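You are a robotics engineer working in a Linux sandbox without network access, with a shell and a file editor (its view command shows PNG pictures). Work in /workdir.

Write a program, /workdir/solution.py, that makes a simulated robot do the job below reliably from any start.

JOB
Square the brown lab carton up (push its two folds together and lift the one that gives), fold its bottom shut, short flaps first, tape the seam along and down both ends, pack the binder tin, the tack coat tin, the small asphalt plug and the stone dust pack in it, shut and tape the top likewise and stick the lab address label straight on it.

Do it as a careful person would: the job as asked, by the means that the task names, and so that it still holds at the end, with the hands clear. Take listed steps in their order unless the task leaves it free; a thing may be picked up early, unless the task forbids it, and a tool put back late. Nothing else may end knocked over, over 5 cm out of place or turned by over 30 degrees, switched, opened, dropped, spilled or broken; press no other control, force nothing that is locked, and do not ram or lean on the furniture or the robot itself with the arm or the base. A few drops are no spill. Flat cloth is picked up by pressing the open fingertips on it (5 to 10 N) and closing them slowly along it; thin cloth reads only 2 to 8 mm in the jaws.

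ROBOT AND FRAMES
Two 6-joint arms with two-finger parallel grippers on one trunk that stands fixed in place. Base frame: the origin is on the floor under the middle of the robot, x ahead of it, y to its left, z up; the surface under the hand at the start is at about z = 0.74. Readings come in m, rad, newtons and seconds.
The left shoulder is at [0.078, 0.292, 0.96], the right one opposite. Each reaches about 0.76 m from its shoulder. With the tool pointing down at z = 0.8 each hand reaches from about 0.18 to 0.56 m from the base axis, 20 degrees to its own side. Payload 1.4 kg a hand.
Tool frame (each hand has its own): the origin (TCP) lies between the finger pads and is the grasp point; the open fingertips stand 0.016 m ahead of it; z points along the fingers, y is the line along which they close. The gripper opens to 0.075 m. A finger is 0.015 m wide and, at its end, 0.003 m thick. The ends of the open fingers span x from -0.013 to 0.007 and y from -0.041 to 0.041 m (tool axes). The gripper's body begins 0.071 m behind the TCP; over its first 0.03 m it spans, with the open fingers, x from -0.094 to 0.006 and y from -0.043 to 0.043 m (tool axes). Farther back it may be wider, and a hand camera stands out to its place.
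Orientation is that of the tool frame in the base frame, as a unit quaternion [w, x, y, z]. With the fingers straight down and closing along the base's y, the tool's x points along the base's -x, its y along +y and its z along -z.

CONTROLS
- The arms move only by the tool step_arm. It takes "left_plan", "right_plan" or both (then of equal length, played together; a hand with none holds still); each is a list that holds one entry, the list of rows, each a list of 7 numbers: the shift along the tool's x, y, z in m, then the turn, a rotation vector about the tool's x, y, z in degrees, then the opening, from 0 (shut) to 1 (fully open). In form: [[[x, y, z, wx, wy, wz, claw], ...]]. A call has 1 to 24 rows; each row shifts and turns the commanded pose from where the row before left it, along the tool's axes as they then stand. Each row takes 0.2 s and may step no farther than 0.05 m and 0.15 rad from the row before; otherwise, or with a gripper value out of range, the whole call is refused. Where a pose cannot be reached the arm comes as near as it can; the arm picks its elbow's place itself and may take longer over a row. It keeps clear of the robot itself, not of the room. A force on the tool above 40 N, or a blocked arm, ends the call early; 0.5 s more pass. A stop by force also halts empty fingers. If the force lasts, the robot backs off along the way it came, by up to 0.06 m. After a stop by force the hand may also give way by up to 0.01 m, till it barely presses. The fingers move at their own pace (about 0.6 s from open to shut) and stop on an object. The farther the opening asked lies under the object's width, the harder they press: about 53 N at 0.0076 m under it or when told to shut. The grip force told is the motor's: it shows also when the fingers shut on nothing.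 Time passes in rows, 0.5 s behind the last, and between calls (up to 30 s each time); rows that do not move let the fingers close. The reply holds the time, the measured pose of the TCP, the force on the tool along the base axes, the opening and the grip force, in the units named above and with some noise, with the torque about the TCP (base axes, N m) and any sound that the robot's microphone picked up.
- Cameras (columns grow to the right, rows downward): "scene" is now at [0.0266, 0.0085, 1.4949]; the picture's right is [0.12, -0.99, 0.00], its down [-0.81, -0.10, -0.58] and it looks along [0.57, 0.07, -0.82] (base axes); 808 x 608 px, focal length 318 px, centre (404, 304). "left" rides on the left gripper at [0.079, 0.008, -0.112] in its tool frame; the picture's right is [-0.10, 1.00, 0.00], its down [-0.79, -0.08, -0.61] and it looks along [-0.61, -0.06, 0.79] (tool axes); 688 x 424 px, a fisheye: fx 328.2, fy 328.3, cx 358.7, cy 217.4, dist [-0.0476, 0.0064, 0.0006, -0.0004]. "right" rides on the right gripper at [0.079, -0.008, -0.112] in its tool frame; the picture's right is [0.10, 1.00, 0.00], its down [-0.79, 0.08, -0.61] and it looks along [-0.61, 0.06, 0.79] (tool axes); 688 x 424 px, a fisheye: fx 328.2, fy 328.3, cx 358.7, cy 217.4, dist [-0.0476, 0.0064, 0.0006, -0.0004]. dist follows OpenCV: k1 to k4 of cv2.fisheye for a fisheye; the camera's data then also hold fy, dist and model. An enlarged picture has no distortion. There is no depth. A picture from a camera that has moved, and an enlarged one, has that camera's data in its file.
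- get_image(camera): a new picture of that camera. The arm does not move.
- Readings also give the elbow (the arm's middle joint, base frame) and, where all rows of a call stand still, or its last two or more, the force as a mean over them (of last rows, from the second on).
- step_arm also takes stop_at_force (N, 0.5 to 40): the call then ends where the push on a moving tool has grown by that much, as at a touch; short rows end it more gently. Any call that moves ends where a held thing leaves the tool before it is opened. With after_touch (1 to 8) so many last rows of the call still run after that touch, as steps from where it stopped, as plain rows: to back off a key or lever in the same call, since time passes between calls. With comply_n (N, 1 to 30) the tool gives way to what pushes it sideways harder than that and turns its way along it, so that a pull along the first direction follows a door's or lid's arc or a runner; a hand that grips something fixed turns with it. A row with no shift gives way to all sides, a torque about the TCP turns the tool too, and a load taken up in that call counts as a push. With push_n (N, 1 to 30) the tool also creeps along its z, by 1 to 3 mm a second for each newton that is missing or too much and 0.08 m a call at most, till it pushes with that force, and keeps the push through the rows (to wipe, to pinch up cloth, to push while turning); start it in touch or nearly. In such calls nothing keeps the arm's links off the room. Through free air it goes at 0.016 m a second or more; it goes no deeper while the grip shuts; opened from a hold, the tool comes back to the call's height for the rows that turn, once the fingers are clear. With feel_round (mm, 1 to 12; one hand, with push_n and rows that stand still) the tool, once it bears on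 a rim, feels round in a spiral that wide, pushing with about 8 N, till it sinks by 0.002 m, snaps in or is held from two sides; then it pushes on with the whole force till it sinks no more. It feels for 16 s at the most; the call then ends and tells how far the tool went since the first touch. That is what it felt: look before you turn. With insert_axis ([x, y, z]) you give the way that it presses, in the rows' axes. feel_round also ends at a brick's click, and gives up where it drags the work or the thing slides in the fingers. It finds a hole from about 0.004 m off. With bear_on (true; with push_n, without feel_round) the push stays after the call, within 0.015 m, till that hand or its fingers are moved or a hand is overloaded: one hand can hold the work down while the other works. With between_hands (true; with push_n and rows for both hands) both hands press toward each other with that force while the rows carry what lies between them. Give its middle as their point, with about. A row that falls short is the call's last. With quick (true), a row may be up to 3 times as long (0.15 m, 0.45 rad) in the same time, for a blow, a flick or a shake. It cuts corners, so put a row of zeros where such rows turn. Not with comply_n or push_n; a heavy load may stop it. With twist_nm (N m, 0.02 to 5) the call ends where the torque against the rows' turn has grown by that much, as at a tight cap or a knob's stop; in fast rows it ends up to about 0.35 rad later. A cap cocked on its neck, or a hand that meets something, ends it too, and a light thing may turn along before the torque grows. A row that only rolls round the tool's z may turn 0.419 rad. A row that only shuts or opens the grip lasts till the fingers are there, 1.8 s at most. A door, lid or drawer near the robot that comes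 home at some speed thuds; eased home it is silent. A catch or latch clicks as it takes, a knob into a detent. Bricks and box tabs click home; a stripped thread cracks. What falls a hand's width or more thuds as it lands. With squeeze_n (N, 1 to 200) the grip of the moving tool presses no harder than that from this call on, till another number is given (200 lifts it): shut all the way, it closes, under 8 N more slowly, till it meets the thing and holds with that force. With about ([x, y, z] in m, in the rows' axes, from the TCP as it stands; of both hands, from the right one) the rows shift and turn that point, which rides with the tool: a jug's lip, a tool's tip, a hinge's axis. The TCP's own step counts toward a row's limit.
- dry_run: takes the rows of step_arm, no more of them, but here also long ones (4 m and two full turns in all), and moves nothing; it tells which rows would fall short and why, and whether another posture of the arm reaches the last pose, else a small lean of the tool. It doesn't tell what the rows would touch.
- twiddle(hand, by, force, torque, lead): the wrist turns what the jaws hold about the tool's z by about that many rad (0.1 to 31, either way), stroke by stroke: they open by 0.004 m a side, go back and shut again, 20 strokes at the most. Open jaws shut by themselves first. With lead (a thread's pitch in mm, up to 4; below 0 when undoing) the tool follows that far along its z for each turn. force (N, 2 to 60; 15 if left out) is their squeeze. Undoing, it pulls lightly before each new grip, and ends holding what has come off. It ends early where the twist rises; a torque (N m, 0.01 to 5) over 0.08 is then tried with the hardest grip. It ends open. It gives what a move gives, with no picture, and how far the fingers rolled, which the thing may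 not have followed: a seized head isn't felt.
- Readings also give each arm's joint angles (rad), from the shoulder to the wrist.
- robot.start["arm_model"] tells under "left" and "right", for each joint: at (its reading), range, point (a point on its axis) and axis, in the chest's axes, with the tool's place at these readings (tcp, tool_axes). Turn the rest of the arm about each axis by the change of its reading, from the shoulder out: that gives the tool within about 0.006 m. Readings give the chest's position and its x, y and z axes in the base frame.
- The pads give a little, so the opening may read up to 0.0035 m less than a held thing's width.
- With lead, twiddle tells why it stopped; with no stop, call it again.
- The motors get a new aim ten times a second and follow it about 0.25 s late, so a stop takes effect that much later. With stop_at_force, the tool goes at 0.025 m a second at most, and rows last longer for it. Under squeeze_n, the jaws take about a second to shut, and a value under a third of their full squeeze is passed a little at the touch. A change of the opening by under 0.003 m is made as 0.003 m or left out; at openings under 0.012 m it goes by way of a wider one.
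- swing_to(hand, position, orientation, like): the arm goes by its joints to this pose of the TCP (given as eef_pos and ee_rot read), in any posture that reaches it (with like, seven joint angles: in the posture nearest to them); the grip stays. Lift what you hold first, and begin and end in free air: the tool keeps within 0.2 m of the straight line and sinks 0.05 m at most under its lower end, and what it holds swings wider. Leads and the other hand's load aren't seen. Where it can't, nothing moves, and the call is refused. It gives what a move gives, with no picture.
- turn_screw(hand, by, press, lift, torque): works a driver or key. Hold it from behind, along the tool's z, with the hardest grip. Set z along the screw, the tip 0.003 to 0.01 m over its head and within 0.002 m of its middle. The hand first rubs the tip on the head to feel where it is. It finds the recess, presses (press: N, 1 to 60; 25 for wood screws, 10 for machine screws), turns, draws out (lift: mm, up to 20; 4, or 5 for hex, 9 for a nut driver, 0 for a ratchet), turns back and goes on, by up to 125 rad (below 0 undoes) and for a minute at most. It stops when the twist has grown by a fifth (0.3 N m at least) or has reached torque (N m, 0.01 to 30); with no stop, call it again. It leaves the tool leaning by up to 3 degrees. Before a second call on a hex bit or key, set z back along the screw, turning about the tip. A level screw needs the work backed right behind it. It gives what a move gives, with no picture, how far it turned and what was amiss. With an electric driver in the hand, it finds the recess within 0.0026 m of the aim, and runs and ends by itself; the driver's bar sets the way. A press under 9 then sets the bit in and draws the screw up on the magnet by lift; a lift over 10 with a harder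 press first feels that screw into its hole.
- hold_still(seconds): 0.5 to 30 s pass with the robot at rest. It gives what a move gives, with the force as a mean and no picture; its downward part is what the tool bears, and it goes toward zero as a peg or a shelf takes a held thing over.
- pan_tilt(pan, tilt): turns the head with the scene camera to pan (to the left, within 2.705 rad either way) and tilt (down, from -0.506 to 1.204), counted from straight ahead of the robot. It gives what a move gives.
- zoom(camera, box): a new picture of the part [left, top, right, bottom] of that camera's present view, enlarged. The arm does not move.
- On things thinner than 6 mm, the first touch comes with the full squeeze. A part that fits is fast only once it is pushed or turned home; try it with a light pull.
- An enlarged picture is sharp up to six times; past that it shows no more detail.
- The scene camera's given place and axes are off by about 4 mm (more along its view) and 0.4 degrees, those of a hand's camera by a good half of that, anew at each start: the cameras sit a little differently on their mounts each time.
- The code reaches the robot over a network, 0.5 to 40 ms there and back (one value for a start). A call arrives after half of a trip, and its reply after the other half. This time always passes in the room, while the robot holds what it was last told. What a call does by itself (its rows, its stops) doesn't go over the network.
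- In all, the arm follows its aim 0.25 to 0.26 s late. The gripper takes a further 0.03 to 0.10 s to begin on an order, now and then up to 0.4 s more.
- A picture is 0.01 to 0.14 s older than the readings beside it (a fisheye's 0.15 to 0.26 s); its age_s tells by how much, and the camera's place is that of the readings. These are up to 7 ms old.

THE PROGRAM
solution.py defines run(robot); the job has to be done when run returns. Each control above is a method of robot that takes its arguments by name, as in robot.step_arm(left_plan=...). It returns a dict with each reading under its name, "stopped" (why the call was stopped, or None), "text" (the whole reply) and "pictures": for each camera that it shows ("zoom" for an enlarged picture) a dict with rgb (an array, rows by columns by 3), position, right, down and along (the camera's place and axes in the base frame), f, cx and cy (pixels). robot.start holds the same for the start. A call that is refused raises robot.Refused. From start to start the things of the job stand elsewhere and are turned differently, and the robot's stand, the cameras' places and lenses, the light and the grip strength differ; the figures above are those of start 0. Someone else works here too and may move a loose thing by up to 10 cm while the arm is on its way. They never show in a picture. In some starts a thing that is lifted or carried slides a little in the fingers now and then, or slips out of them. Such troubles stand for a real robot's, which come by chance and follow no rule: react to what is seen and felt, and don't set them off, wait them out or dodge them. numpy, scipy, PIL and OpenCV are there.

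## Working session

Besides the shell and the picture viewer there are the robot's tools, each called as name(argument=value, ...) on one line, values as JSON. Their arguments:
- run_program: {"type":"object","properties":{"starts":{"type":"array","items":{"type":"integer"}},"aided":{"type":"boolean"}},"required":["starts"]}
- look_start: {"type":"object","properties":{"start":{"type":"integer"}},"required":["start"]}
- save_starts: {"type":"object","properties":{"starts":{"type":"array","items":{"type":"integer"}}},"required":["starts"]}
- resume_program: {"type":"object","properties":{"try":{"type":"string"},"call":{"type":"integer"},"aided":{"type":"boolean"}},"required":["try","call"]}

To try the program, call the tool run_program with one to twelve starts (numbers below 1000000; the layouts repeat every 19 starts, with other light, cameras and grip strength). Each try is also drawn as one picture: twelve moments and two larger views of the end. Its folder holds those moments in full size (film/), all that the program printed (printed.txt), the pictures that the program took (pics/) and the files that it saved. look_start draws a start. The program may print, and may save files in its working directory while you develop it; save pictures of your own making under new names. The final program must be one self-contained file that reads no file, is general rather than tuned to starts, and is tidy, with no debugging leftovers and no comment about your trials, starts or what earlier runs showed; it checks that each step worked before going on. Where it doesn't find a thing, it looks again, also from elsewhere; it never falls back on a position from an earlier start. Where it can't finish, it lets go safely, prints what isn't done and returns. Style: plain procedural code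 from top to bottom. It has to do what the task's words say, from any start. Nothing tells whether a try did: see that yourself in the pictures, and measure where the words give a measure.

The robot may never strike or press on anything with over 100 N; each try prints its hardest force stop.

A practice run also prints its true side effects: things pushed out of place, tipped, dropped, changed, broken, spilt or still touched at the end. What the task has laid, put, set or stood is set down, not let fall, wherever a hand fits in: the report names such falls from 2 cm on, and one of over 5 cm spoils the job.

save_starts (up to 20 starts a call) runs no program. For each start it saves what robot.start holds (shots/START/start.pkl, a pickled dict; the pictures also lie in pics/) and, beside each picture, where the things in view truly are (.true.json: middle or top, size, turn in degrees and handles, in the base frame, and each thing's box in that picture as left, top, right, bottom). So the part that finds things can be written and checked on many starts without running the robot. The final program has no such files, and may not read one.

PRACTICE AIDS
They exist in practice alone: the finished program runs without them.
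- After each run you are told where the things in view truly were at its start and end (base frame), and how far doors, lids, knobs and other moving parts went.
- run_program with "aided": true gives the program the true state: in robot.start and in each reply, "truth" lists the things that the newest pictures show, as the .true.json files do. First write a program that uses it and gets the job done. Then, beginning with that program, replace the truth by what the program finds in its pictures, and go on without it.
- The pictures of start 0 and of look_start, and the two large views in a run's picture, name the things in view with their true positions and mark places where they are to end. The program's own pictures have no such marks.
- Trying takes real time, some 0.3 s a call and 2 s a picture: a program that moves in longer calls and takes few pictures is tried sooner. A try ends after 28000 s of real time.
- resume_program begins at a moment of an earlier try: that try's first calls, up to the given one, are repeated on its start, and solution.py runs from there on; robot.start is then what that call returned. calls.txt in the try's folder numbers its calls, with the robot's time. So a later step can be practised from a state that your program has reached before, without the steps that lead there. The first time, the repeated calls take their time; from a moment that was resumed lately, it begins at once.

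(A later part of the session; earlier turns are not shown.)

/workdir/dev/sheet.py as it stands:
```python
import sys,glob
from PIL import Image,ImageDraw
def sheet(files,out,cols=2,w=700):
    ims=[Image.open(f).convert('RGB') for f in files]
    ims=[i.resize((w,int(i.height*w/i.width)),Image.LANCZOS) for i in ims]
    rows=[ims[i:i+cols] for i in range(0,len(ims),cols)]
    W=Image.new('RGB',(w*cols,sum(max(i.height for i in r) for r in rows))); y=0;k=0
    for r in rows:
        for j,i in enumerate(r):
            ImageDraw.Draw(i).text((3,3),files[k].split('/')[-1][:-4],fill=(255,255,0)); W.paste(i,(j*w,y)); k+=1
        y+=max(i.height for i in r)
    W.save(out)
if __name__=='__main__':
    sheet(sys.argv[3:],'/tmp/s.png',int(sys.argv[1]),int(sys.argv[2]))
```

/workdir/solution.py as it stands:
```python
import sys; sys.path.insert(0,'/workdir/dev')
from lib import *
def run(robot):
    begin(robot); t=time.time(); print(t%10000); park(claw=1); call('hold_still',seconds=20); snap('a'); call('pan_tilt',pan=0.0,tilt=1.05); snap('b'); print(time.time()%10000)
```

```bash
cd /workdir/dev; for f in e16 e17 e19 e22 e25 e29 e36 e34 e35 e37 mock layouts use.sh; do echo "#### $f"; cat $f.py 2>/dev/null || cat $f; done
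```

```text
#### e16
from lib import *
def run(robot):
    begin(robot); park(claw={'left':0,'right':0.7})
    snap(None); g,G,gy=gun_frame(); R=tool(gy)
    P=g+G@[-0.078,-0.018,0]; P[2]=0.772
    travel('right',P+0.1*Z,R); move('right',P+0.01*Z,step=0.015); settle('right',P); snap('a','right')
    grip('right',0,n=4); show('grip','right')
    shift('right',0.05*Z,step=0.01); call('hold_still',seconds=1); show('lift','right'); print(ST['r']['right_wrist_torque'],ST['r']['right_grasp_force']); snap(None); print(tr('red tape gun')); snap('b','right'); snap_at('b2',P+[0.08,0,0.05],0.2)
    shift('right',-0.17*Y,step=0.02); move('right',P-0.17*Y+0.005*Z,step=0.01); grip('right',0.7,n=3); shift('right',0.12*Z); snap(None); print(tr('red tape gun'))
    c,u,v,yaw=carton_frame(); R0=tool(yaw+90)
    a=c-0.04*u; b=c+0.21*u
    travel2({'left':[tipto(a+0.1*Z,R0)],'right':[tipto(b+0.1*Z,R0)]},claw=0)
    move2({'left':[tipto(a+0.035*Z,R0)],'right':[tipto(b+0.035*Z,R0)]},step=0.015)
    move2({'left':[tipto(a+0.003*Z,R0)],'right':[tipto(b+0.003*Z,R0)]},step=0.005); show('press','left','right')
    d=0.10*u-0.03*v
    move2({'left':[tipto(a+d*1.05+0.003*Z,R0)],'right':[tipto(b+d*1.05+0.003*Z,R0)]},step=0.012); show('drag','left','right')
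    move2({'left':[tipto(a+d+0.08*Z,R0)],'right':[tipto(b+d+0.08*Z,R0)]})
    snap('c'); c1,u,v,yaw=carton_frame(); print(c1-c,d,yaw)
    F=np.array([u,v,Z]); c=c1
    RL=rot(v,-40)@tool(yaw+90,0); RR=rot(v,30)@tool(yaw+90,0)
    A=c-0.125*u; B=c+0.295*u
    pl=lambda P: finger(P,RL,-1,0.006); pr=lambda P: finger(P,RR,1,0.006)
    print(gaps(*pl(A-0.012*u)),gaps(*pr(B+0.012*u)))
    travel2({'left':[pl(A-0.015*u+0.12*Z),pl(A-0.015*u+0.04*Z)],'right':[pr(B+0.02*u+0.12*Z),pr(B+0.02*u+0.04*Z)]})
    move2({'left':[pl(A-0.015*u+0.02*Z)],'right':[pr(B+0.02*u+0.02*Z)]},step=0.01)
    l0=touch('left',-0.04*Z); shift('left',0.008*Z)
    r0=touch('right',-0.04*Z)
    print('touch',F@(ftip('left',-1,0.006)-A),F@(ftip('right',1,0.006)-B))
    settle('right',r0+0.007*Z); settle('left',l0+0.001*Z)
    for k in range(7):
        move2({'left':[(ST['cmd']['left'][0]+0.004*u+0.7*(l0[2]+0.001-pose('left')[0][2])*Z,None)],'right':[(ST['cmd']['right'][0]-0.006*u+0.7*(r0[2]+0.007-pose('right')[0][2])*Z,None)]})
        gap=(ftip('right',1,0.006)-ftip('left',-1,0.006))@u
        print((F@wrist_force('left')[0]).round(1),(F@wrist_force('right')[0]).round(1),F@(pose('left')[0]-l0),F@(pose('right')[0]-r0),round(gap,4))
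    TL=ftip('left',-1,0.006); TR=ftip('right',1,0.006); ST['V'].update(TL=TL,TR=TR,RL=RL,RR=RR,F=F)
    for f,z in((4,0),(8,0.0),(10,0.015),(10,0.035),(14,0.035),(17,0.035),(20,0.035),(23,0.035)):
        d=unit(TR+z*Z-TL)
        move2({'left':[loaded('left',*pl(TL),f*d-1*Z)],'right':[loaded('right',*pr(TR+z*Z),-f*d+0.5*Z)]},step=0.006); snap(None)
        T=ST['truth']
        print(f,z,(F@wrist_force('left')[0]).round(1),(F@wrist_force('right')[0]).round(1),F@(ftip('left',-1,0.006)-TL),F@(ftip('right',1,0.006)-TR),T['brown lab carton left wall']['now'],T['brown lab carton back wall']['centre'],ST['r']['stopped'] or '')
        if T['brown lab carton left wall']['now']>8 or ST['r']['stopped']: break
#### e17
from lib import *
def run(robot):
    begin(robot); V=ST['V']; F=V['F']; u,v,_=F; TL,TR=V['TL'],V['TR']
    def go(a,f):
        k=np.clip((a-30)/50,0,1); s=0.06*k*u
        RL=rot(v,-20*k)@V['RL']; RR=V['RR']
        A=TL+s+0.001*Z; C=TR+s+0.17*((cs(a)[0]-1)*u+(cs(a)[1]-0.035)*Z); d=unit(C-A)
        move2({'left':[loaded('left',*finger(A,RL,-1,0.006),f*d-1*Z)],'right':[loaded('right',*finger(C,RR,1,0.006),-f*d)]},step=0.01); snap(None)
        T=ST['truth']
        print(a,(F@wrist_force('left')[0]).round(1),(F@wrist_force('right')[0]).round(1),ST['r']['left_force'],ST['r']['right_force'],F@(ftip('left',-1,0.006)-A),F@(ftip('right',1,0.006)-C),T['brown lab carton left wall']['now'],T['brown lab carton back wall']['centre'],ST['r']['stopped'] or '')
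    for a in(20,30,45,60,75,90,100,110): go(a,11 if a<50 else 9)
    snap_at('a',TL+0.15*u+0.08*Z,0.25)
    a0=110
    for f in(6,4,2,0): go(110,f)
    for a in(100,90,80): go(a,0)
    move2({'left':[(ST['cmd']['left'][0]-0.03*u+0.01*Z,None)],'right':[(ST['cmd']['right'][0]+0.03*u+0.04*Z,None)]}); snap(None); print(short())
    call('hold_still',seconds=10); snap('b'); print(short())
#### e19
from lib import *
def run(robot):
    begin(robot)
    ang=lambda: (snap(None),ST['r']['time'],ST['truth']['brown lab carton left wall']['now'])[1:]
    print(ang()); move2({'left':[(ST['cmd']['left'][0]+[-0.01,0.02,0.0],None)],'right':[(ST['cmd']['right'][0]+[0,-0.12,0.0],None)]},step=0.04); print(ang())
    travel2({'left':[([0.3,0.4,0.98],tool(0))],'right':[([0.3,-0.4,0.98],tool(0))]},claw=1); print(ang())
    for k in(4,15): call('hold_still',seconds=k); print(ang())
    print(fresh(),box_pose(),short()); snap('a')
    c,u,a=box_pose(); u=unit(u*[1,1,0]); v=np.cross(Z,u); gam=42
    N={'left':u,'right':-u}
    def hp(h,c,phi,out,f=0):
        R=side_tool(N[h],-cs(phi)[0]*Z+cs(phi)[1]*v,gam); P=c-N[h]*(0.129+out)
        return loaded(h,*edge(P,R),f*N[h],at=P) if f else edge(P,R)
    c=c+0.05*Z
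    travel2({h:[hp(h,c+0.07*Z,50,0.05),hp(h,c+0.02*Z,62,0.03)] for h in N})
    move2({h:[hp(h,c,62,0.01)] for h in N},step=0.01)
    for f,o in((0,0),(4,0),(8,0),(12,0)):
        move2({h:[hp(h,c,62,o,f)] for h in N},step=0.005); print(f,etip('left')-c,etip('right')-c,wrist_force('left')[0],wrist_force('right')[0])
    print(fresh(),box_pose(),short()); snap_at('b',c,0.3)
    c1=np.array([0.41,c[1],0.74+0.21])
    move2({h:[hp(h,c+0.03*Z,62,0,12)] for h in N},step=0.01); print(fresh(),box_pose(),short())
    move2({h:[hp(h,c1,62,0,12)] for h in N},step=0.015); print(fresh(),box_pose(),short())
    move2({h:[hp(h,c1-0.045*Z*k/18,62-5*k,0,12) for k in range(1,19)] for h in N},step=0.015); print(fresh(),box_pose(),short()); snap_at('c',c1,0.3)
    c2=c1.copy(); c2[2]=0.74+0.1355
    move2({h:[hp(h,c2,-28,0,12)] for h in N},step=0.006); print(fresh(),box_pose(),short()); show('down','left','right')
    move2({h:[hp(h,c2,-28,0,6),hp(h,c2,-28,0,0),hp(h,c2,-20,0.03,0)] for h in N},step=0.01); print(fresh(),box_pose(),short())
    travel2({h:[hp(h,c2+0.05*Z,0,0.06)] for h in N}); print(fresh(),box_pose(),short()); snap_at('d',c2,0.3)
#### e22
from lib import *
def run(robot):
    begin(robot); fresh()
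    c,u,a=box_pose(); u=unit(u*[1,1,0]); v=np.cross(Z,u); N={'left':u,'right':-u}; T=ST['truth']
    H={h:np.array(T['brown lab carton %s bottom flap'%h]['pivot']) for h in N}; print(H)
    def hp(h,th,off=0.0,f=0):
        r=np.interp(th,[90,150],[0.06,0.048])
        n=N[h]; e=cs(th)[0]*Z+cs(th)[1]*n; out=-cs(th)[0]*n+cs(th)[1]*Z
        gam=np.interp(th,[0,110,150],[40,60,78]); R=side_tool(n,-Z,gam)@rot(Z,180)
        P=H[h]+r*e+(0.003+off)*out
        return loaded(h,*edge(P,R),-f*out,at=P)
    def rep(tag):
        snap(None); g=lambda n: T['brown lab carton '+n]['now']
        print(tag,ST['r']['time'],g('left bottom flap'),g('right bottom flap'),g('left wall'),box_pose()[0],wrist_force('left')[0].round(1),wrist_force('right')[0].round(1),ST['r']['stopped'] or '')
    def arc(a,b,f=0): move2({h:[hp(h,t,f=f) for t in np.linspace(a,b,int(abs(b-a)/10)+2)[1:]] for h in N},step=0.01)
    arc(65,120,4); rep(120)
    for a,b in((120,130),(130,140),(140,150),(150,160)): arc(a,b,6); rep(b)
    snap_at('a',c+0.05*Z,0.25)
    call('hold_still',seconds=5); rep('5'); arc(160,70); rep('back')
    arc(70,160,6); call('hold_still',seconds=20); rep('25'); arc(160,70); rep('back')
#### e25
from lib import *
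def run(robot):
    begin(robot); travel('right',[0.3,-0.4,1.0],tool(0)); print(fresh(),box_pose())
    T=ST['truth']; h='left'
    def rep(tag):
        snap(None); g=lambda n: T['brown lab carton '+n]['now']; c,u,a=box_pose()
        print(tag,ST['r']['time'],'long',g('front bottom flap'),g('back bottom flap'),g('right wall'),c,round(np.degrees(np.arctan2(u[1],u[0])),1),wrist_force(h)[0].round(1),tip(h),ST['r']['stopped'] or '')
    for name,sg in(('near',1),('far',-1)):
        c,u,a=box_pose(); u=unit(u*[1,1,0]); v=np.cross(Z,u); yaw=np.degrees(np.arctan2(u[1],u[0]))
        n=sg*v; H=c+0.051*Z-0.087*n; R=rot(v,-50)@tool(yaw+90,-6 if sg>0 else 35)
        def hp(th,f=0,up=0):
            e=cs(th)[0]*Z+cs(th)[1]*n
            P=H+0.085*e+up*Z+0.015*u; b=min(8,90-th); F=f*(-cs(b)[0]*Z+cs(b)[1]*n)
            Q=np.array([-0.02,0.005,0.003]) if sg>0 else np.array([0.01,0.012,-0.012])
            return loaded(h,P-R@Q,R,F,at=P)
        def arc(a,b,f): move2({h:[hp(t,f) for t in np.linspace(a,b,int(abs(b-a)/10)+2)[1:]]},step=0.01)
        p,_=hp(0,up=0.03); RW=rot(v,-50)@tool(yaw+90,10 if sg>0 else 35)
        travel2({h:[(p-0.17*u,RW),(p-0.08*u,RW),(p,R)]},claw=0); rep(name)
        move(h,*hp(0,up=0.0),step=0.008); rep('touch'); snap_at(name+'0',c+0.05*Z,0.25)
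        move(h,*hp(0,7),step=0.008); rep(0)
        for a,b in((0,15),(15,30),(30,45),(45,60),(60,75),(75,90)):
            arc(a,b,9); rep(b)
            if b==60: snap_at(name+'1',c+0.05*Z,0.25)
        move(h,*hp(90,16)); call('hold_still',seconds=6); rep('held'); snap_at(name+'2',c+0.05*Z,0.25)
        move(h,*hp(90,0)); move2({h:[hp(t,0,0.01) for t in(80,70,60,50,40)]},step=0.015); shift(h,0.02*Z); move(h,ST['cmd'][h][0]-0.17*u,RW); rep('back')
    c,u,a=box_pose(); u=unit(u*[1,1,0]); v=np.cross(Z,u)
    R=side_tool(u,-Z,60)@rot(Z,180); P=c+0.055*Z-0.05*u
    travel2({h:[tipto(P+0.07*Z-0.1*u,R),tipto(P+0.06*Z,R)]},claw=1); rep('over')
    for z,f in((0.035,0),(0.03,10),(0.015,14),(0,16),(0,22)):
        move(h,*loaded(h,*tipto(P+z*Z,R),-f*Z),step=0.008); rep((z,f))
    snap_at('hold',c+0.05*Z,0.25)
#### e29
from lib import *
def run(robot):
    begin(robot); T=ST['truth']; h='left'
    c,u,v,yaw=flat_frame(); R=side_tool(u,-Z,60)@rot(Z,180); P=c+0.055*Z-0.12*u
    move(h,*tipto(P+0.015*Z,R),step=0.01); move(h,*tipto(P+0.065*Z,R),step=0.01); travel(h,[0.3,0.3,1.0],tool(0))
    carry([0.41,-0.14],-90,phi=30); travel('right',[0.3,-0.45,1.0],tool(0))
    snap(None); g,G,gy=gun_frame(); R=tool(gy); P=g+G@[-0.07,-0.018,0]; P[2]=0.772
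    travel('right',P+0.1*Z,R,claw=0.7); move('right',P+0.01*Z,step=0.015); settle('right',P); grip('right',0,n=4)
    move('right',P+0.04*Z,step=0.01); P=P-0.06*Y; move('right',P+0.04*Z,tool(60),turn=0.08); move('right',P+0.005*Z,step=0.008); grip('right',0.7,n=3); shift('right',0.08*Z); snap(None)
    if os.getcwd()=='/tmp/mock': T['red tape gun']=dict(T['red tape gun'],yaw=60,centre=P-rot(Z,60)@[-0.07,-0.018,0.003])
    g,G,gy=gun_frame(); R=tool(gy-180); P=g+G@GRIP; P[2]=0.772
    travel('right',P+0.08*Z,R); move('right',P+0.01*Z,step=0.015); settle('right',P); grip('right',0,n=4)
    shift('right',0.15*Z,step=0.015)
    fresh(); c,u,v,yaw=flat_frame()
    if os.getcwd()=='/tmp/mock': c=np.array([0.41,-0.14,0.876])
    R=side_tool(u,-Z,55)@rot(Z,180); P=c+0.055*Z-0.06*u
    travel2({h:[tipto(P+0.08*Z-0.15*u,R),tipto(P+0.07*Z,R)]},claw=1)
    for z,f in((0.035,0),(0.03,10),(0.015,14),(0,16),(0,20)): move(h,*loaded(h,*tipto(P+z*Z,R),-f*Z),step=0.008)
    hold=(P,R); fresh()
    if os.getcwd()!='/tmp/mock': c,u,v,yaw=flat_frame()
    ST['V'].update(c=c,u=u); h='right'
    def rep(tag,pic=None):
        r=ST['r']
        if pic: snap_at(pic,c-0.03*u+0.05*Z,0.16)
        d=roller()-c; g=lambda n: T['brown lab carton '+n]['now']; p,R=pose(h); pc,Rc=ST['cmd'][h]
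        print(ST['n'],tag,r['time'],'roller',np.array([d@u,d@v,d@Z]).round(3),'lam',round(np.degrees(np.arcsin(R[:,0]@u))),'dq',(ik(h,pc,Rc)-ik(h,p,R)).round(2)[3:],'er',round(np.linalg.norm(rv(R@Rc.T)),2),'box',(flat_frame()[0]-c).round(3),g('front bottom flap'),g('back bottom flap'),r['stopped'] or '',*[l for l in r['text'].split('\n') if 'heard' in l])
        if r['stopped']: raise SystemExit
    P=lambda a,z: c+a*u+z*Z-0.004*v
    travel2({h:[gun_pose(P(0.28,0.06),u,0),gun_pose(P(0.165,-0.005),u,-5)]}); rep('near')
    move(h,*gun_pose(P(0.141,-0.005),u,-5,-4*u),step=0.006); rep('4N','a')
    move2({h:[gun_pose(P(0.141,0.03),u,-5,-4*u+0.5*Z),gun_pose(P(0.137,0.055),u,-5,-1.5*u+0.5*Z)]},step=0.004); rep('up')
    move2({h:[gun_pose(P(0.128,0.067),u,-5,-0.5*u),gun_pose(P(0.122,0.067),u,-5,-8*Z-1*u)]},step=0.005); rep('corner','b')
    move(h,*gun_pose(P(0.02,0.067),u,-5,-9*Z-1*u),step=0.006); rep('top','c')
    Q,R=hold; move('left',*tipto(Q+0.01*Z,R),step=0.01); move('left',*tipto(Q+0.05*Z-0.05*u,R),step=0.015); rep('left off','d')
    travel('left',[0.36,0.29,0.87],tool(0,0,90,-45)); rep('left away')
    move(h,*gun_pose(P(-0.05,0.067),u,25,-9*Z-1*u),step=0.006,turn=0.04); rep('top','e')
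    move(h,*gun_pose(P(-0.11,0.067),u,50,-7*Z-1*u),step=0.006,turn=0.04); rep('top','f'); snap('f2','left')
    for a in(-0.125,-0.135,-0.143):
        move(h,*gun_pose(P(a,0.067),u,52,-5*Z-0.5*u),step=0.004); rep('edge'); 
    snap('g2','left')
    move(h,*gun_pose(P(-0.141,0.0),u,52,-0.5*Z),step=0.004); rep('down','h'); snap('h2','left')
    for lam in(45,38,31,24,17,10):
        move(h,*gun_pose(P(-0.141,0.0),u,lam,-0.5*Z),step=0.005,turn=0.03); rep('tilt'); snap('t%d'%lam,'left')
        if 'snap' in ST['r']['text']: break
    move(h,*gun_pose(P(-0.18,0.02),u,15),step=0.006); rep('off','i'); snap('i2','left')
#### e36
from lib import *
def run(robot):
    begin(robot); T=ST['truth']; h='right'; V=ST['V']; c,u=V['c'],V['u']; v=np.cross(Z,u); LAM=85
    def rep(tag,pic=None):
        r=ST['r']
        if pic: snap_at(pic,c-0.13*u+0.03*Z,0.11)
        d=roller()-c; p,R=pose(h); pc,Rc=ST['cmd'][h]
        print(ST['n'],tag,r['time'],'roller',np.array([d@u,d@v,d@Z]).round(3),'lam',round(np.degrees(np.arctan2(R[:,0]@u,-R[2,0]))),'er',round(np.linalg.norm(rv(R@Rc.T)),2),'box',((flat_frame()[0]-c)@u).round(3),round(flat_frame()[3],1),r['right_force'],r['stopped'] or '',heard())
        if r['stopped']: raise SystemExit
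    P=lambda a,z: c+a*u+z*Z-0.002*v
    move(h,*gun_pose(P(0.141,-0.005),u,-5,-4*u),step=0.006)
    move2({h:[gun_pose(P(0.141,0.035),u,-5,-4*u+0.5*Z),gun_pose(P(0.137,0.07),u,-5,-1.5*u+0.5*Z)]},step=0.004); rep('wall')
    move(h,*gun_pose(P(0.118,0.075),u,-5),step=0.005)
    move(h,*gun_pose(P(0.118,0.067),u,-5,-8*Z),step=0.005)
    move(h,*gun_pose(P(0.02,0.067),u,-5,-9*Z-1*u),step=0.006); rep('top')
    R=side_tool(u,-Z,55)@rot(Z,180); Q=c+0.055*Z-0.06*u; move('left',*tipto(Q+0.01*Z,R),step=0.01); move('left',*tipto(Q+0.06*Z-0.05*u,R),step=0.015)
    HIGHP=fk('left',np.array([-0.55,-0.15,1.35,0.3,-0.2,1.5]))[:2]; travel('left',*HIGHP,claw=0)
    move(h,*gun_pose(P(-0.04,0.067),u,35,-8*Z-1*u),step=0.008,turn=0.05); rep('top')
    move(h,*gun_pose(P(-0.105,0.067),u,LAM,-6*Z),step=0.008,turn=0.05); rep('top'); z=(roller()-c)[2]
    move(h,*gun_pose(P(-0.15,z),u,LAM,-3.5*Z),step=0.004); rep('edge')
    move(h,*gun_pose(P(-0.155,z-0.018),u,LAM),step=0.004); rep('off')
    Q=c+0.055*Z-0.04*u+0.03*v; R=tool(np.degrees(np.arctan2(Q[1]-0.3,Q[0]-0.06)),25,95,-15)
    travel2({'left':[tipto(Q+0.2*Z,tool(-45,60,95,-20)),tipto(Q+0.03*Z,R)]})
    move('left',*tipto(Q,R),step=0.008); move('left',*loaded('left',*tipto(Q,R),-13*Z-3*u),step=0.008); snap(None); rep('left press')
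    if os.getcwd()!='/tmp/mock': c=flat_frame()[0]
    move(h,*gun_pose(P(-0.15,z-0.04),u,LAM),step=0.004); rep('below')
    move(h,*gun_pose(P(-0.138,z-0.04),u,LAM,6*u-0.5*Z),step=0.004); rep('wall')
    move(h,*gun_pose(P(-0.138,z-0.068),u,LAM,6*u-0.5*Z),step=0.004); rep('down')
    move(h,*gun_pose(P(-0.165,z-0.075),u,LAM),step=0.006); rep('away')
    move('left',*tipto(Q+0.03*Z,R),step=0.01); travel2({'left':[tipto(Q+0.2*Z,tool(-45,60,95,-20)),HIGHP]})
    move(h,*gun_pose(P(-0.175,0.01),u,35),step=0.012); rep('up'); move(h,*gun_pose(P(-0.17,0.11),u,22),step=0.012); rep('up')
    move(h,*gun_pose(P(0.26,0.11),u,0),step=0.03); rep('back'); travel('left',[0.3,0.4,1.0],tool(0))
    G=np.array([0.41,-0.54,0.772]); R=tool(-120)
    travel(h,G+0.15*Z,R); move(h,G+0.03*Z,step=0.015); settle(h,G+0.012*Z); move(h,ST['cmd'][h][0]-0.025*Z,step=0.005); grip(h,0.8,n=3); shift(h,0.1*Z)
    travel('right',[0.3,-0.4,1.0],tool(0)); fresh(); c,u,v,yaw=flat_frame()
    if MOCK: T['red tape gun']=dict(T['red tape gun'],yaw=60,centre=G-rot(Z,60)@GRIP)
    print(tr('red tape gun'),c,yaw)
    quarter(c,u,c,np.array([0.40,-0.10,0.826]),-100,0.92); snap('a')
    c,u,v,yaw=flat_frame()
    if MOCK: c=np.array([0.4,-0.1,0.829]); u=np.array([*cs(-100),0]); v=np.cross(Z,u)
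    quarter(c,u,c+0.03*Z-0.015*v,np.array([0.405,-0.10,0.806]),-100,0.895); park(); snap('b')
#### e34
from lib import *
def run(robot):
    begin(robot); T=ST['truth']; park(claw=1); snap(None); h='left'
    t=T['lab address label']; c=np.array(t['centre']); e=np.array([*cs(t['yaw']),0]); f=np.cross(Z,e); E=c-0.057*f
    travel('right',*look_pose('right',E,[0.15,-1,0.25],0.36)); zoom_at('a','right',E)
    dip=45; z=cs(dip)[0]*f-cs(dip)[1]*Z; y=-(cs(dip)[1]*f+cs(dip)[0]*Z); R=np.column_stack([np.cross(y,z),y,z])
    up=lambda P,w: finger(P,R,-1,w)
    def rep(tag,pic=None):
        r=ST['r']
        if pic: zoom_at(pic,'right',E+0.02*f+0.01*Z,55)
        else: snap(None,'right')
        print(tag,r['time'],ftip(h,-1).round(3),r['left_grip_width'],r['left_force'],tr('lab address label'),T['lab address label']['foot_top_z'],T['label feeder']['centre'],heard())
    G=E+0.02*f+0.003*Z
    travel2({h:[up(G+0.1*Z-0.03*f,0.05),up(G+0.02*Z-0.02*f,0.05)]},claw=0.05/0.075); move(h,*up(G,0.05),step=0.005); settle(h,up(G,0.05)[0]); rep('at','b'); snap('b2','left')
    for w in(0.03,0.015): move(h,*up(G,w),claw=w/0.075); grip(h,w/0.075,n=2); rep(w,'c%d'%(w*1000))
    move(h,*up(G,0.0),claw=0); grip(h,0,n=3); rep('shut','d')
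    for k in(1,2,3):
        shift(h,-0.02*f+0.007*Z,step=0.004); rep('pull','e%d'%k)
    shift(h,0.06*Z,step=0.01); rep('up'); zoom_at('f','right',tip(h)+0.02*f,90); snap('f2','left')
#### e35
from lib import *
def run(robot):
    begin(robot); T=ST['truth']; h='left'; travel('right',[0.3,-0.4,1.0],tool(0))
    C=np.array([0.44,0.0,0.754]); f=np.array([*cs(-65),0]); e=np.cross(f,Z)
    def Rd(dip):
        z=cs(dip)[0]*f-cs(dip)[1]*Z; y=-(cs(dip)[1]*f+cs(dip)[0]*Z); return np.column_stack([np.cross(y,z),y,z])
    def rep(tag,pic=None):
        r=ST['r']
        if pic: zoom_at(pic,'right',C+0.02*Z,80)
        else: snap(None,'right')
        t=T['lab address label']; d=tip(h)-C; l=np.array(t['centre'])-C
        print(tag,r['time'],np.array([d@f,d@e,d[2]]).round(3),r['left_force'],np.array([l@f,l@e,l[2]]).round(3),t['yaw'],t['tilt'],t['foot_top_z'],heard())
    travel('right',*look_pose('right',C,[-0.5,-1,0.35],0.3))
    shift(h,0.05*Z); far=C+0.057*f
    at=lambda a,dip,r=0.094,up=0: tipto(far+r*(-cs(a)[0]*f+cs(a)[1]*Z)+up*Z,Rd(dip))
    travel(h,*at(56,45,up=0.08)); move(h,*at(56,45,up=0.015),step=0.015); rep('over','a')
    move(h,*at(56,45,up=-0.002),step=0.005); rep('touch','b')
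    for a,dip in((40,40),(25,35),(12,32),(4,30)):
        move(h,*at(a,dip),step=0.006); rep(a,'c%d'%a)
    grip(h,0.2,n=3); rep('open','d')
    for k in(1,2):
        shift(h,-0.015*f+0.003*Z,step=0.004); rep('back','e%d'%k)
    shift(h,0.06*Z-0.02*f,step=0.01); rep('up','f'); snap_at('g',C,0.1)
#### e37
from lib import *
def run(robot):
    begin(robot); t=time.time(); print(t%10000); park(claw=1); call('hold_still',seconds=20); snap('a'); call('pan_tilt',pan=0.0,tilt=1.05); snap('b'); print(time.time()%10000)
#### mock
"""kinematic stand-in for the robot: python mock.py script.py start  (static truth, perfect tracking)"""
import sys,runpy,pickle,os
sys.path.insert(0,'/workdir/dev')
from lib import *
from layouts import truth
class Mock:
    class Refused(Exception): pass
    def __init__(s,n,over=None):
        s.start=pickle.load(open(f'/workdir/shots/{n}/start.pkl','rb')); s.T=truth(n); s.T.update(over or {}); s.start['truth']=list(s.T.values())
        s.r={k:v for k,v in s.start.items() if k not in('pictures','truth')}; s.n=0; s.warn=set()
        s.P={}
        for h in SIDE:
            w,x,y,z=s.r[h+'_ee_rot']; s.P[h]=(np.array(s.r[h+'_eef_pos']),Rot.from_quat([x,y,z,w]).as_matrix())
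    def reply(s,**k):
        s.n+=1
        for h in SIDE: s.r[h+'_eef_pos']=list(s.P[h][0]); s.r[h+'_ee_rot']=quat(s.P[h][1])
        return dict(s.r,text='',stopped=None,**k)
    def say(s,*a):
        if (s.n,a[0],a[1]) not in s.warn: s.warn.add((s.n,a[0],a[1])); print('   MOCK call',s.n+1,*a)
    def step_arm(s,**kw):
        pl={h:kw[h+'_plan'][0] for h in SIDE if h+'_plan' in kw}
        worst={}
        for i in range(len(next(iter(pl.values())))):
            for h,rows in pl.items():
                r=np.array(rows[i]); p,R=s.P[h]; s.P[h]=(p+R@r[:3],R@Rot.from_rotvec(np.radians(r[3:6])).as_matrix()); s.r[h+'_grip_width']=0.075*r[6]
                if margin(h,*s.P[h])<0: s.say(h,'limit',s.P[h][0],ik(h,*s.P[h]))
                if -1<body_gap(h,*s.P[h],0.075*r[6])<0: s.say(h,'body',s.P[h][0])
                g=gaps(*s.P[h],0.075*r[6],s.T)
                for k,x in g.items():
                    if x<worst.get((h,k),(0.004,))[0]: worst[h,k]=(x,s.P[h][0])
            d=arms_apart(s.P['left'],s.P['right'],s.r['left_grip_width'],s.r['right_grip_width'])
            if d<0.03: s.say('both','near',d)
        for k,x in worst.items(): s.say(*k,*x)
        return dict(s.reply(),stopped='touch' if 'stop_at_force' in kw else None)
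    def get_image(s,camera): return s.reply(pictures={camera:s.start['pictures'][camera]},truth=list(s.T.values()))
    def zoom(s,camera,box): return s.reply(pictures={'zoom':s.start['pictures'][camera]},truth=list(s.T.values()))
    def hold_still(s,seconds): return s.reply()
    def pan_tilt(s,pan,tilt): return s.reply()
if __name__=='__main__':
    f=os.path.abspath(sys.argv[1]); os.makedirs('/tmp/mock',exist_ok=True); os.chdir('/tmp/mock')
    if sys.argv[2].isdigit(): M=Mock(int(sys.argv[2]))
    else:   # run folder and robot time: the logged state at that moment
        L=pickle.load(open(f'/workdir/runs/{sys.argv[2]}/cmdlog.pkl','rb')); key=[k for k in L if k[0]<=float(sys.argv[3])+0.06][-1]
        cmd,claw,T,V=pickle.loads(L[key]); M=Mock(int(sys.argv[2].split('start')[1])%19,T); M.P=dict(cmd)
        for h,p in zip(SIDE,key[1:]): M.r[h+'_grip_width']=0.075*claw[h]; M.start[h+'_eef_pos']=list(p)
        M.start['time']=key[0]
    runpy.run_path(f)['run'](M)
#### layouts
import json,glob,numpy as np,cv2
def truth(s):
    T={}
    for f in glob.glob(f'/workdir/shots/{s}/pics/*.true.json'):
        d=json.load(open(f))
        for t in (d if isinstance(d,list) else d.get('things',d)): T[t['name']]=t
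    return T
if __name__=='__main__':
    S=300; ims=[]
    for s in range(19):
        T=truth(s); im=np.full((270,400,3),255,np.uint8)
        px=lambda p:(int(200-p[1]*S),int(265-p[0]*S))
        def box(c,yaw,a,b,col):
            u=np.array([np.cos(np.radians(yaw)),np.sin(np.radians(yaw))]); v=np.array([-u[1],u[0]])
            cv2.polylines(im,[np.array([px(np.array(c[:2])+i*u+j*v) for i,j in((a[0],b[0]),(a[1],b[0]),(a[1],b[1]),(a[0],b[1]))])],True,col,1)
        for x in(0.2,0.4,0.6): cv2.line(im,px((x,0.66)),px((x,-0.66)),(225,225,225))
        cv2.line(im,px((0,0)),px((0.85,0)),(225,225,225))
        t=dict(T['brown lab carton inside']); a=np.radians(t['yaw']); t['centre']=np.array(t['top'][:2])+0.0445*np.array([-np.sin(a),np.cos(a)]); box(t['centre'],t['yaw'],(-0.125,0.295),(-0.135,0.135),(30,90,160)); box(t['centre'],t['yaw'],(-0.125,0.125),(-0.05,0.05),(30,90,160))
        t=T['label feeder']; box(t['centre'],t['yaw'],(-0.06,0.06),(-0.059,0.059),(0,0,0))
        t=T['lab address label']; box(t['centre'],t['yaw'],(-0.038,0.038),(-0.057,0.057),(150,150,150))
        t=T.get('red tape gun',dict(centre=np.zeros(3),yaw=0)); box(t['centre'],t['yaw'],(-0.153,-0.03),(-0.029,-0.007),(0,0,255)); a=np.radians(t['yaw']); G=np.array([[np.cos(a),-np.sin(a)],[np.sin(a),np.cos(a)]])
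        cv2.circle(im,px(t['centre'][:2]+G@[0.036,0.009]),int(0.054*S),(0,120,255)); cv2.circle(im,px(t['centre'][:2]+G@[0.142,-0.05]),int(0.012*S),(0,0,0))
        for n,col in(('binder tin',(0,0,255)),('tack coat tin',(255,0,0)),('small asphalt plug',(0,0,0))): cv2.circle(im,px(T.get(n,dict(centre=[0,0]))['centre']),int(0.027*S),col,-1)
        t=T.get('stone dust pack',dict(centre=np.zeros(3),yaw=0)); box(t['centre'],t['yaw'],(-0.0375,0.0375),(-0.025,0.025),(0,160,0))
        for y in(0.3,-0.3): cv2.circle(im,px((0.06,y)),4,(0,0,0),-1)
        cv2.putText(im,str(s),(5,20),0,0.6,(0,0,0),1); cv2.rectangle(im,(0,0),(399,269),(0,0,0))
        ims.append(im)
    ims.append(ims[0]*0+255)
    cv2.imwrite('/tmp/lay.png',np.vstack([np.hstack(ims[i:i+4]) for i in range(0,20,4)]))
#### use.sh
#!/bin/bash
# make solution.py a thin wrapper round a dev script
{ echo "import sys; sys.path.insert(0,'/workdir/dev')"; cat /workdir/dev/$1; } > /workdir/solution.py
```

View /workdir/start0/pics/000_scene.png

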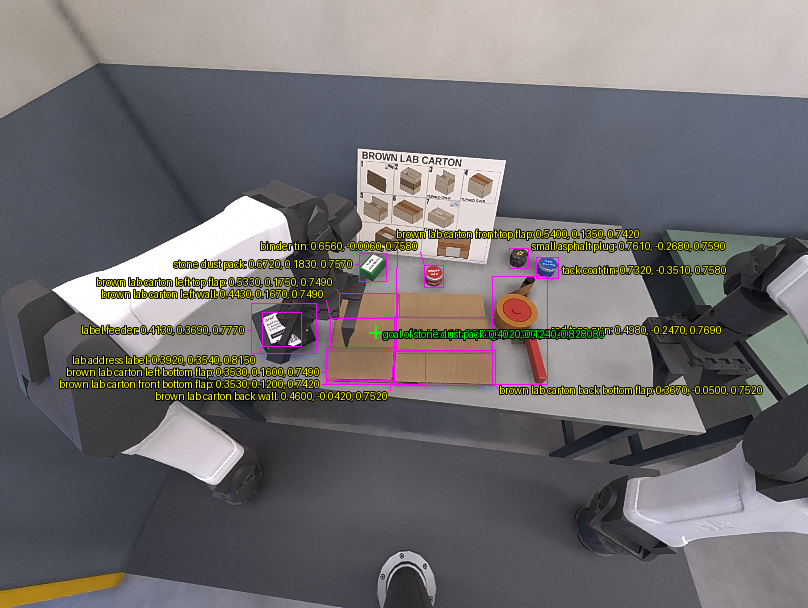

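```bash
cd /workdir; python3 dev/layouts.py; ls runs | tail -12; python3 dev/sheet.py 2 808 runs/070_start4/b.png runs/070_start8/b.png runs/070_start13/b.png runs/070_start17/b.png; cat shots/4/pics/000_scene.true.json | head -c 5000
```

```text
062_start9
063_start9
064_start9
065_start9
066_start9
067_start9
068_start9
069_start9
070_start13
070_start17
070_start4
070_start8
{"time_s": 0.0, "things": [{"name": "brown lab carton", "centre": [0.41, 0.085, 0.742], "size": [0.25, 0.101, 0.004], "yaw": -90.0, "tilt": 0, "foot_top_z": [0.74, 0.743]}, {"name": "binder tin", "centre": [0.669, 0.335, 0.758], "size": [0.055, 0.055, 0.036], "yaw": -121.0, "tilt": 0, "foot_top_z": [0.74, 0.776], "box": [277, 237, 302, 262]}, {"name": "brown lab carton inside", "top": [0.365, 0.085, 0.828], "size": [0.238, 0.158], "yaw": -90.0}, {"name": "tack coat tin", "centre": [0.685, -0.439, 0.758], "size": [0.055, 0.055, 0.036], "yaw": 27.0, "tilt": 0, "foot_top_z": [0.74, 0.776]}, {"name": "small asphalt plug", "centre": [0.619, 0.047, 0.759], "size": [0.051, 0.051, 0.038], "yaw": 9.0, "tilt": 0, "foot_top_z": [0.74, 0.778], "box": [392, 258, 413, 284]}, {"name": "stone dust pack", "centre": [0.559, 0.416, 0.757], "size": [0.075, 0.05, 0.034], "yaw": -168.0, "tilt": 0, "foot_top_z": [0.74, 0.774]}, {"name": "lab address label", "centre": [0.405, 0.33, 0.815], "size": [0.076, 0.114, 0.0], "yaw": -90.0, "tilt": 0, "foot_top_z": [0.814, 0.816], "box": [228, 306, 281, 355]}, {"name": "brown lab carton back bottom flap", "centre": [0.316, -0.085, 0.752], "handles": [[0.281, -0.126, 0.752]], "moves": "turns", "axis": [0.0, -1.0, 0.0], "pivot": [0.359, -0.085, 0.752], "now": 0.0, "shut_open": [90.0, 0.0], "box": [396, 371, 523, 421]}, {"name": "label feeder", "centre": [0.431, 0.33, 0.777], "size":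 [0.12, 0.118, 0.075], "yaw": -90.0, "tilt": 0, "foot_top_z": [0.74, 0.815], "box": [223, 296, 301, 357]}, {"name": "brown lab carton left bottom flap", "centre": [0.32, 0.125, 0.749], "handles": [[0.285, 0.098, 0.75]], "moves": "turns", "axis": [0.0, -1.0, 0.03], "pivot": [0.363, 0.125, 0.749], "now": 0.0, "shut_open": [90.0, 0.0], "box": [310, 366, 396, 410]}, {"name": "brown lab carton back wall", "centre": [0.41, -0.085, 0.752], "moves": "turns", "axis": [-1.0, 0.0, 0.0], "pivot": [0.41, -0.21, 0.75], "now": 178.0, "shut_open": [90.0, 0.0], "box": [397, 328, 520, 379]}, {"name": "brown lab carton left wall", "centre": [0.41, 0.125, 0.749], "moves": "turns", "axis": [-1.0, 0.0, 0.0], "pivot": [0.41, 0.04, 0.75], "now": 2.0, "shut_open": [90.0, 0.0], "box": [316, 327, 400, 370]}, {"name": "brown lab carton front bottom flap", "centre": [0.316, 0.085, 0.742], "handles": [[0.281, 0.126, 0.742]], "moves": "turns", "axis": [0.0, 1.0, 0.0], "pivot": [0.359, 0.085, 0.742], "now": 0.0, "shut_open": [90.0, 0.0], "box": [310, 373, 434, 417]}, {"name": "brown lab carton left top flap", "centre": [0.5, 0.125, 0.749], "handles": [[0.535, 0.125, 0.749]], "moves": "turns", "axis": [0.0, 1.0, -0.03], "pivot": [0.457, 0.125, 0.749], "now": 0.0, "shut_open": [90.0, 0.0], "box": [326, 296, 402, 330]}, {"name": "brown lab carton back top flap", "centre": [0.504, -0.085, 0.752], "handles": [[0.539, -0.085, 0.752]], "moves": "turns", "axis": [0.0, 1.0, 0.0], "pivot": [0.461, -0.085, 0.752], "now": 0.0, "shut_open": [90.0, 0.0], "box": [402, 297, 513, 335]}, {"name": "brown lab carton front top flap", "centre": [0.504, 0.085, 0.742], "handles": [[0.539, 0.085, 0.742]], "moves": "turns", "axis": [0.0, -1.0, 0.0], "pivot": [0.461, 0.085, 0.742], "now": 0.0, "shut_open": [90.0, 0.0], "box": [333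, 295, 404, 330]}]}
```

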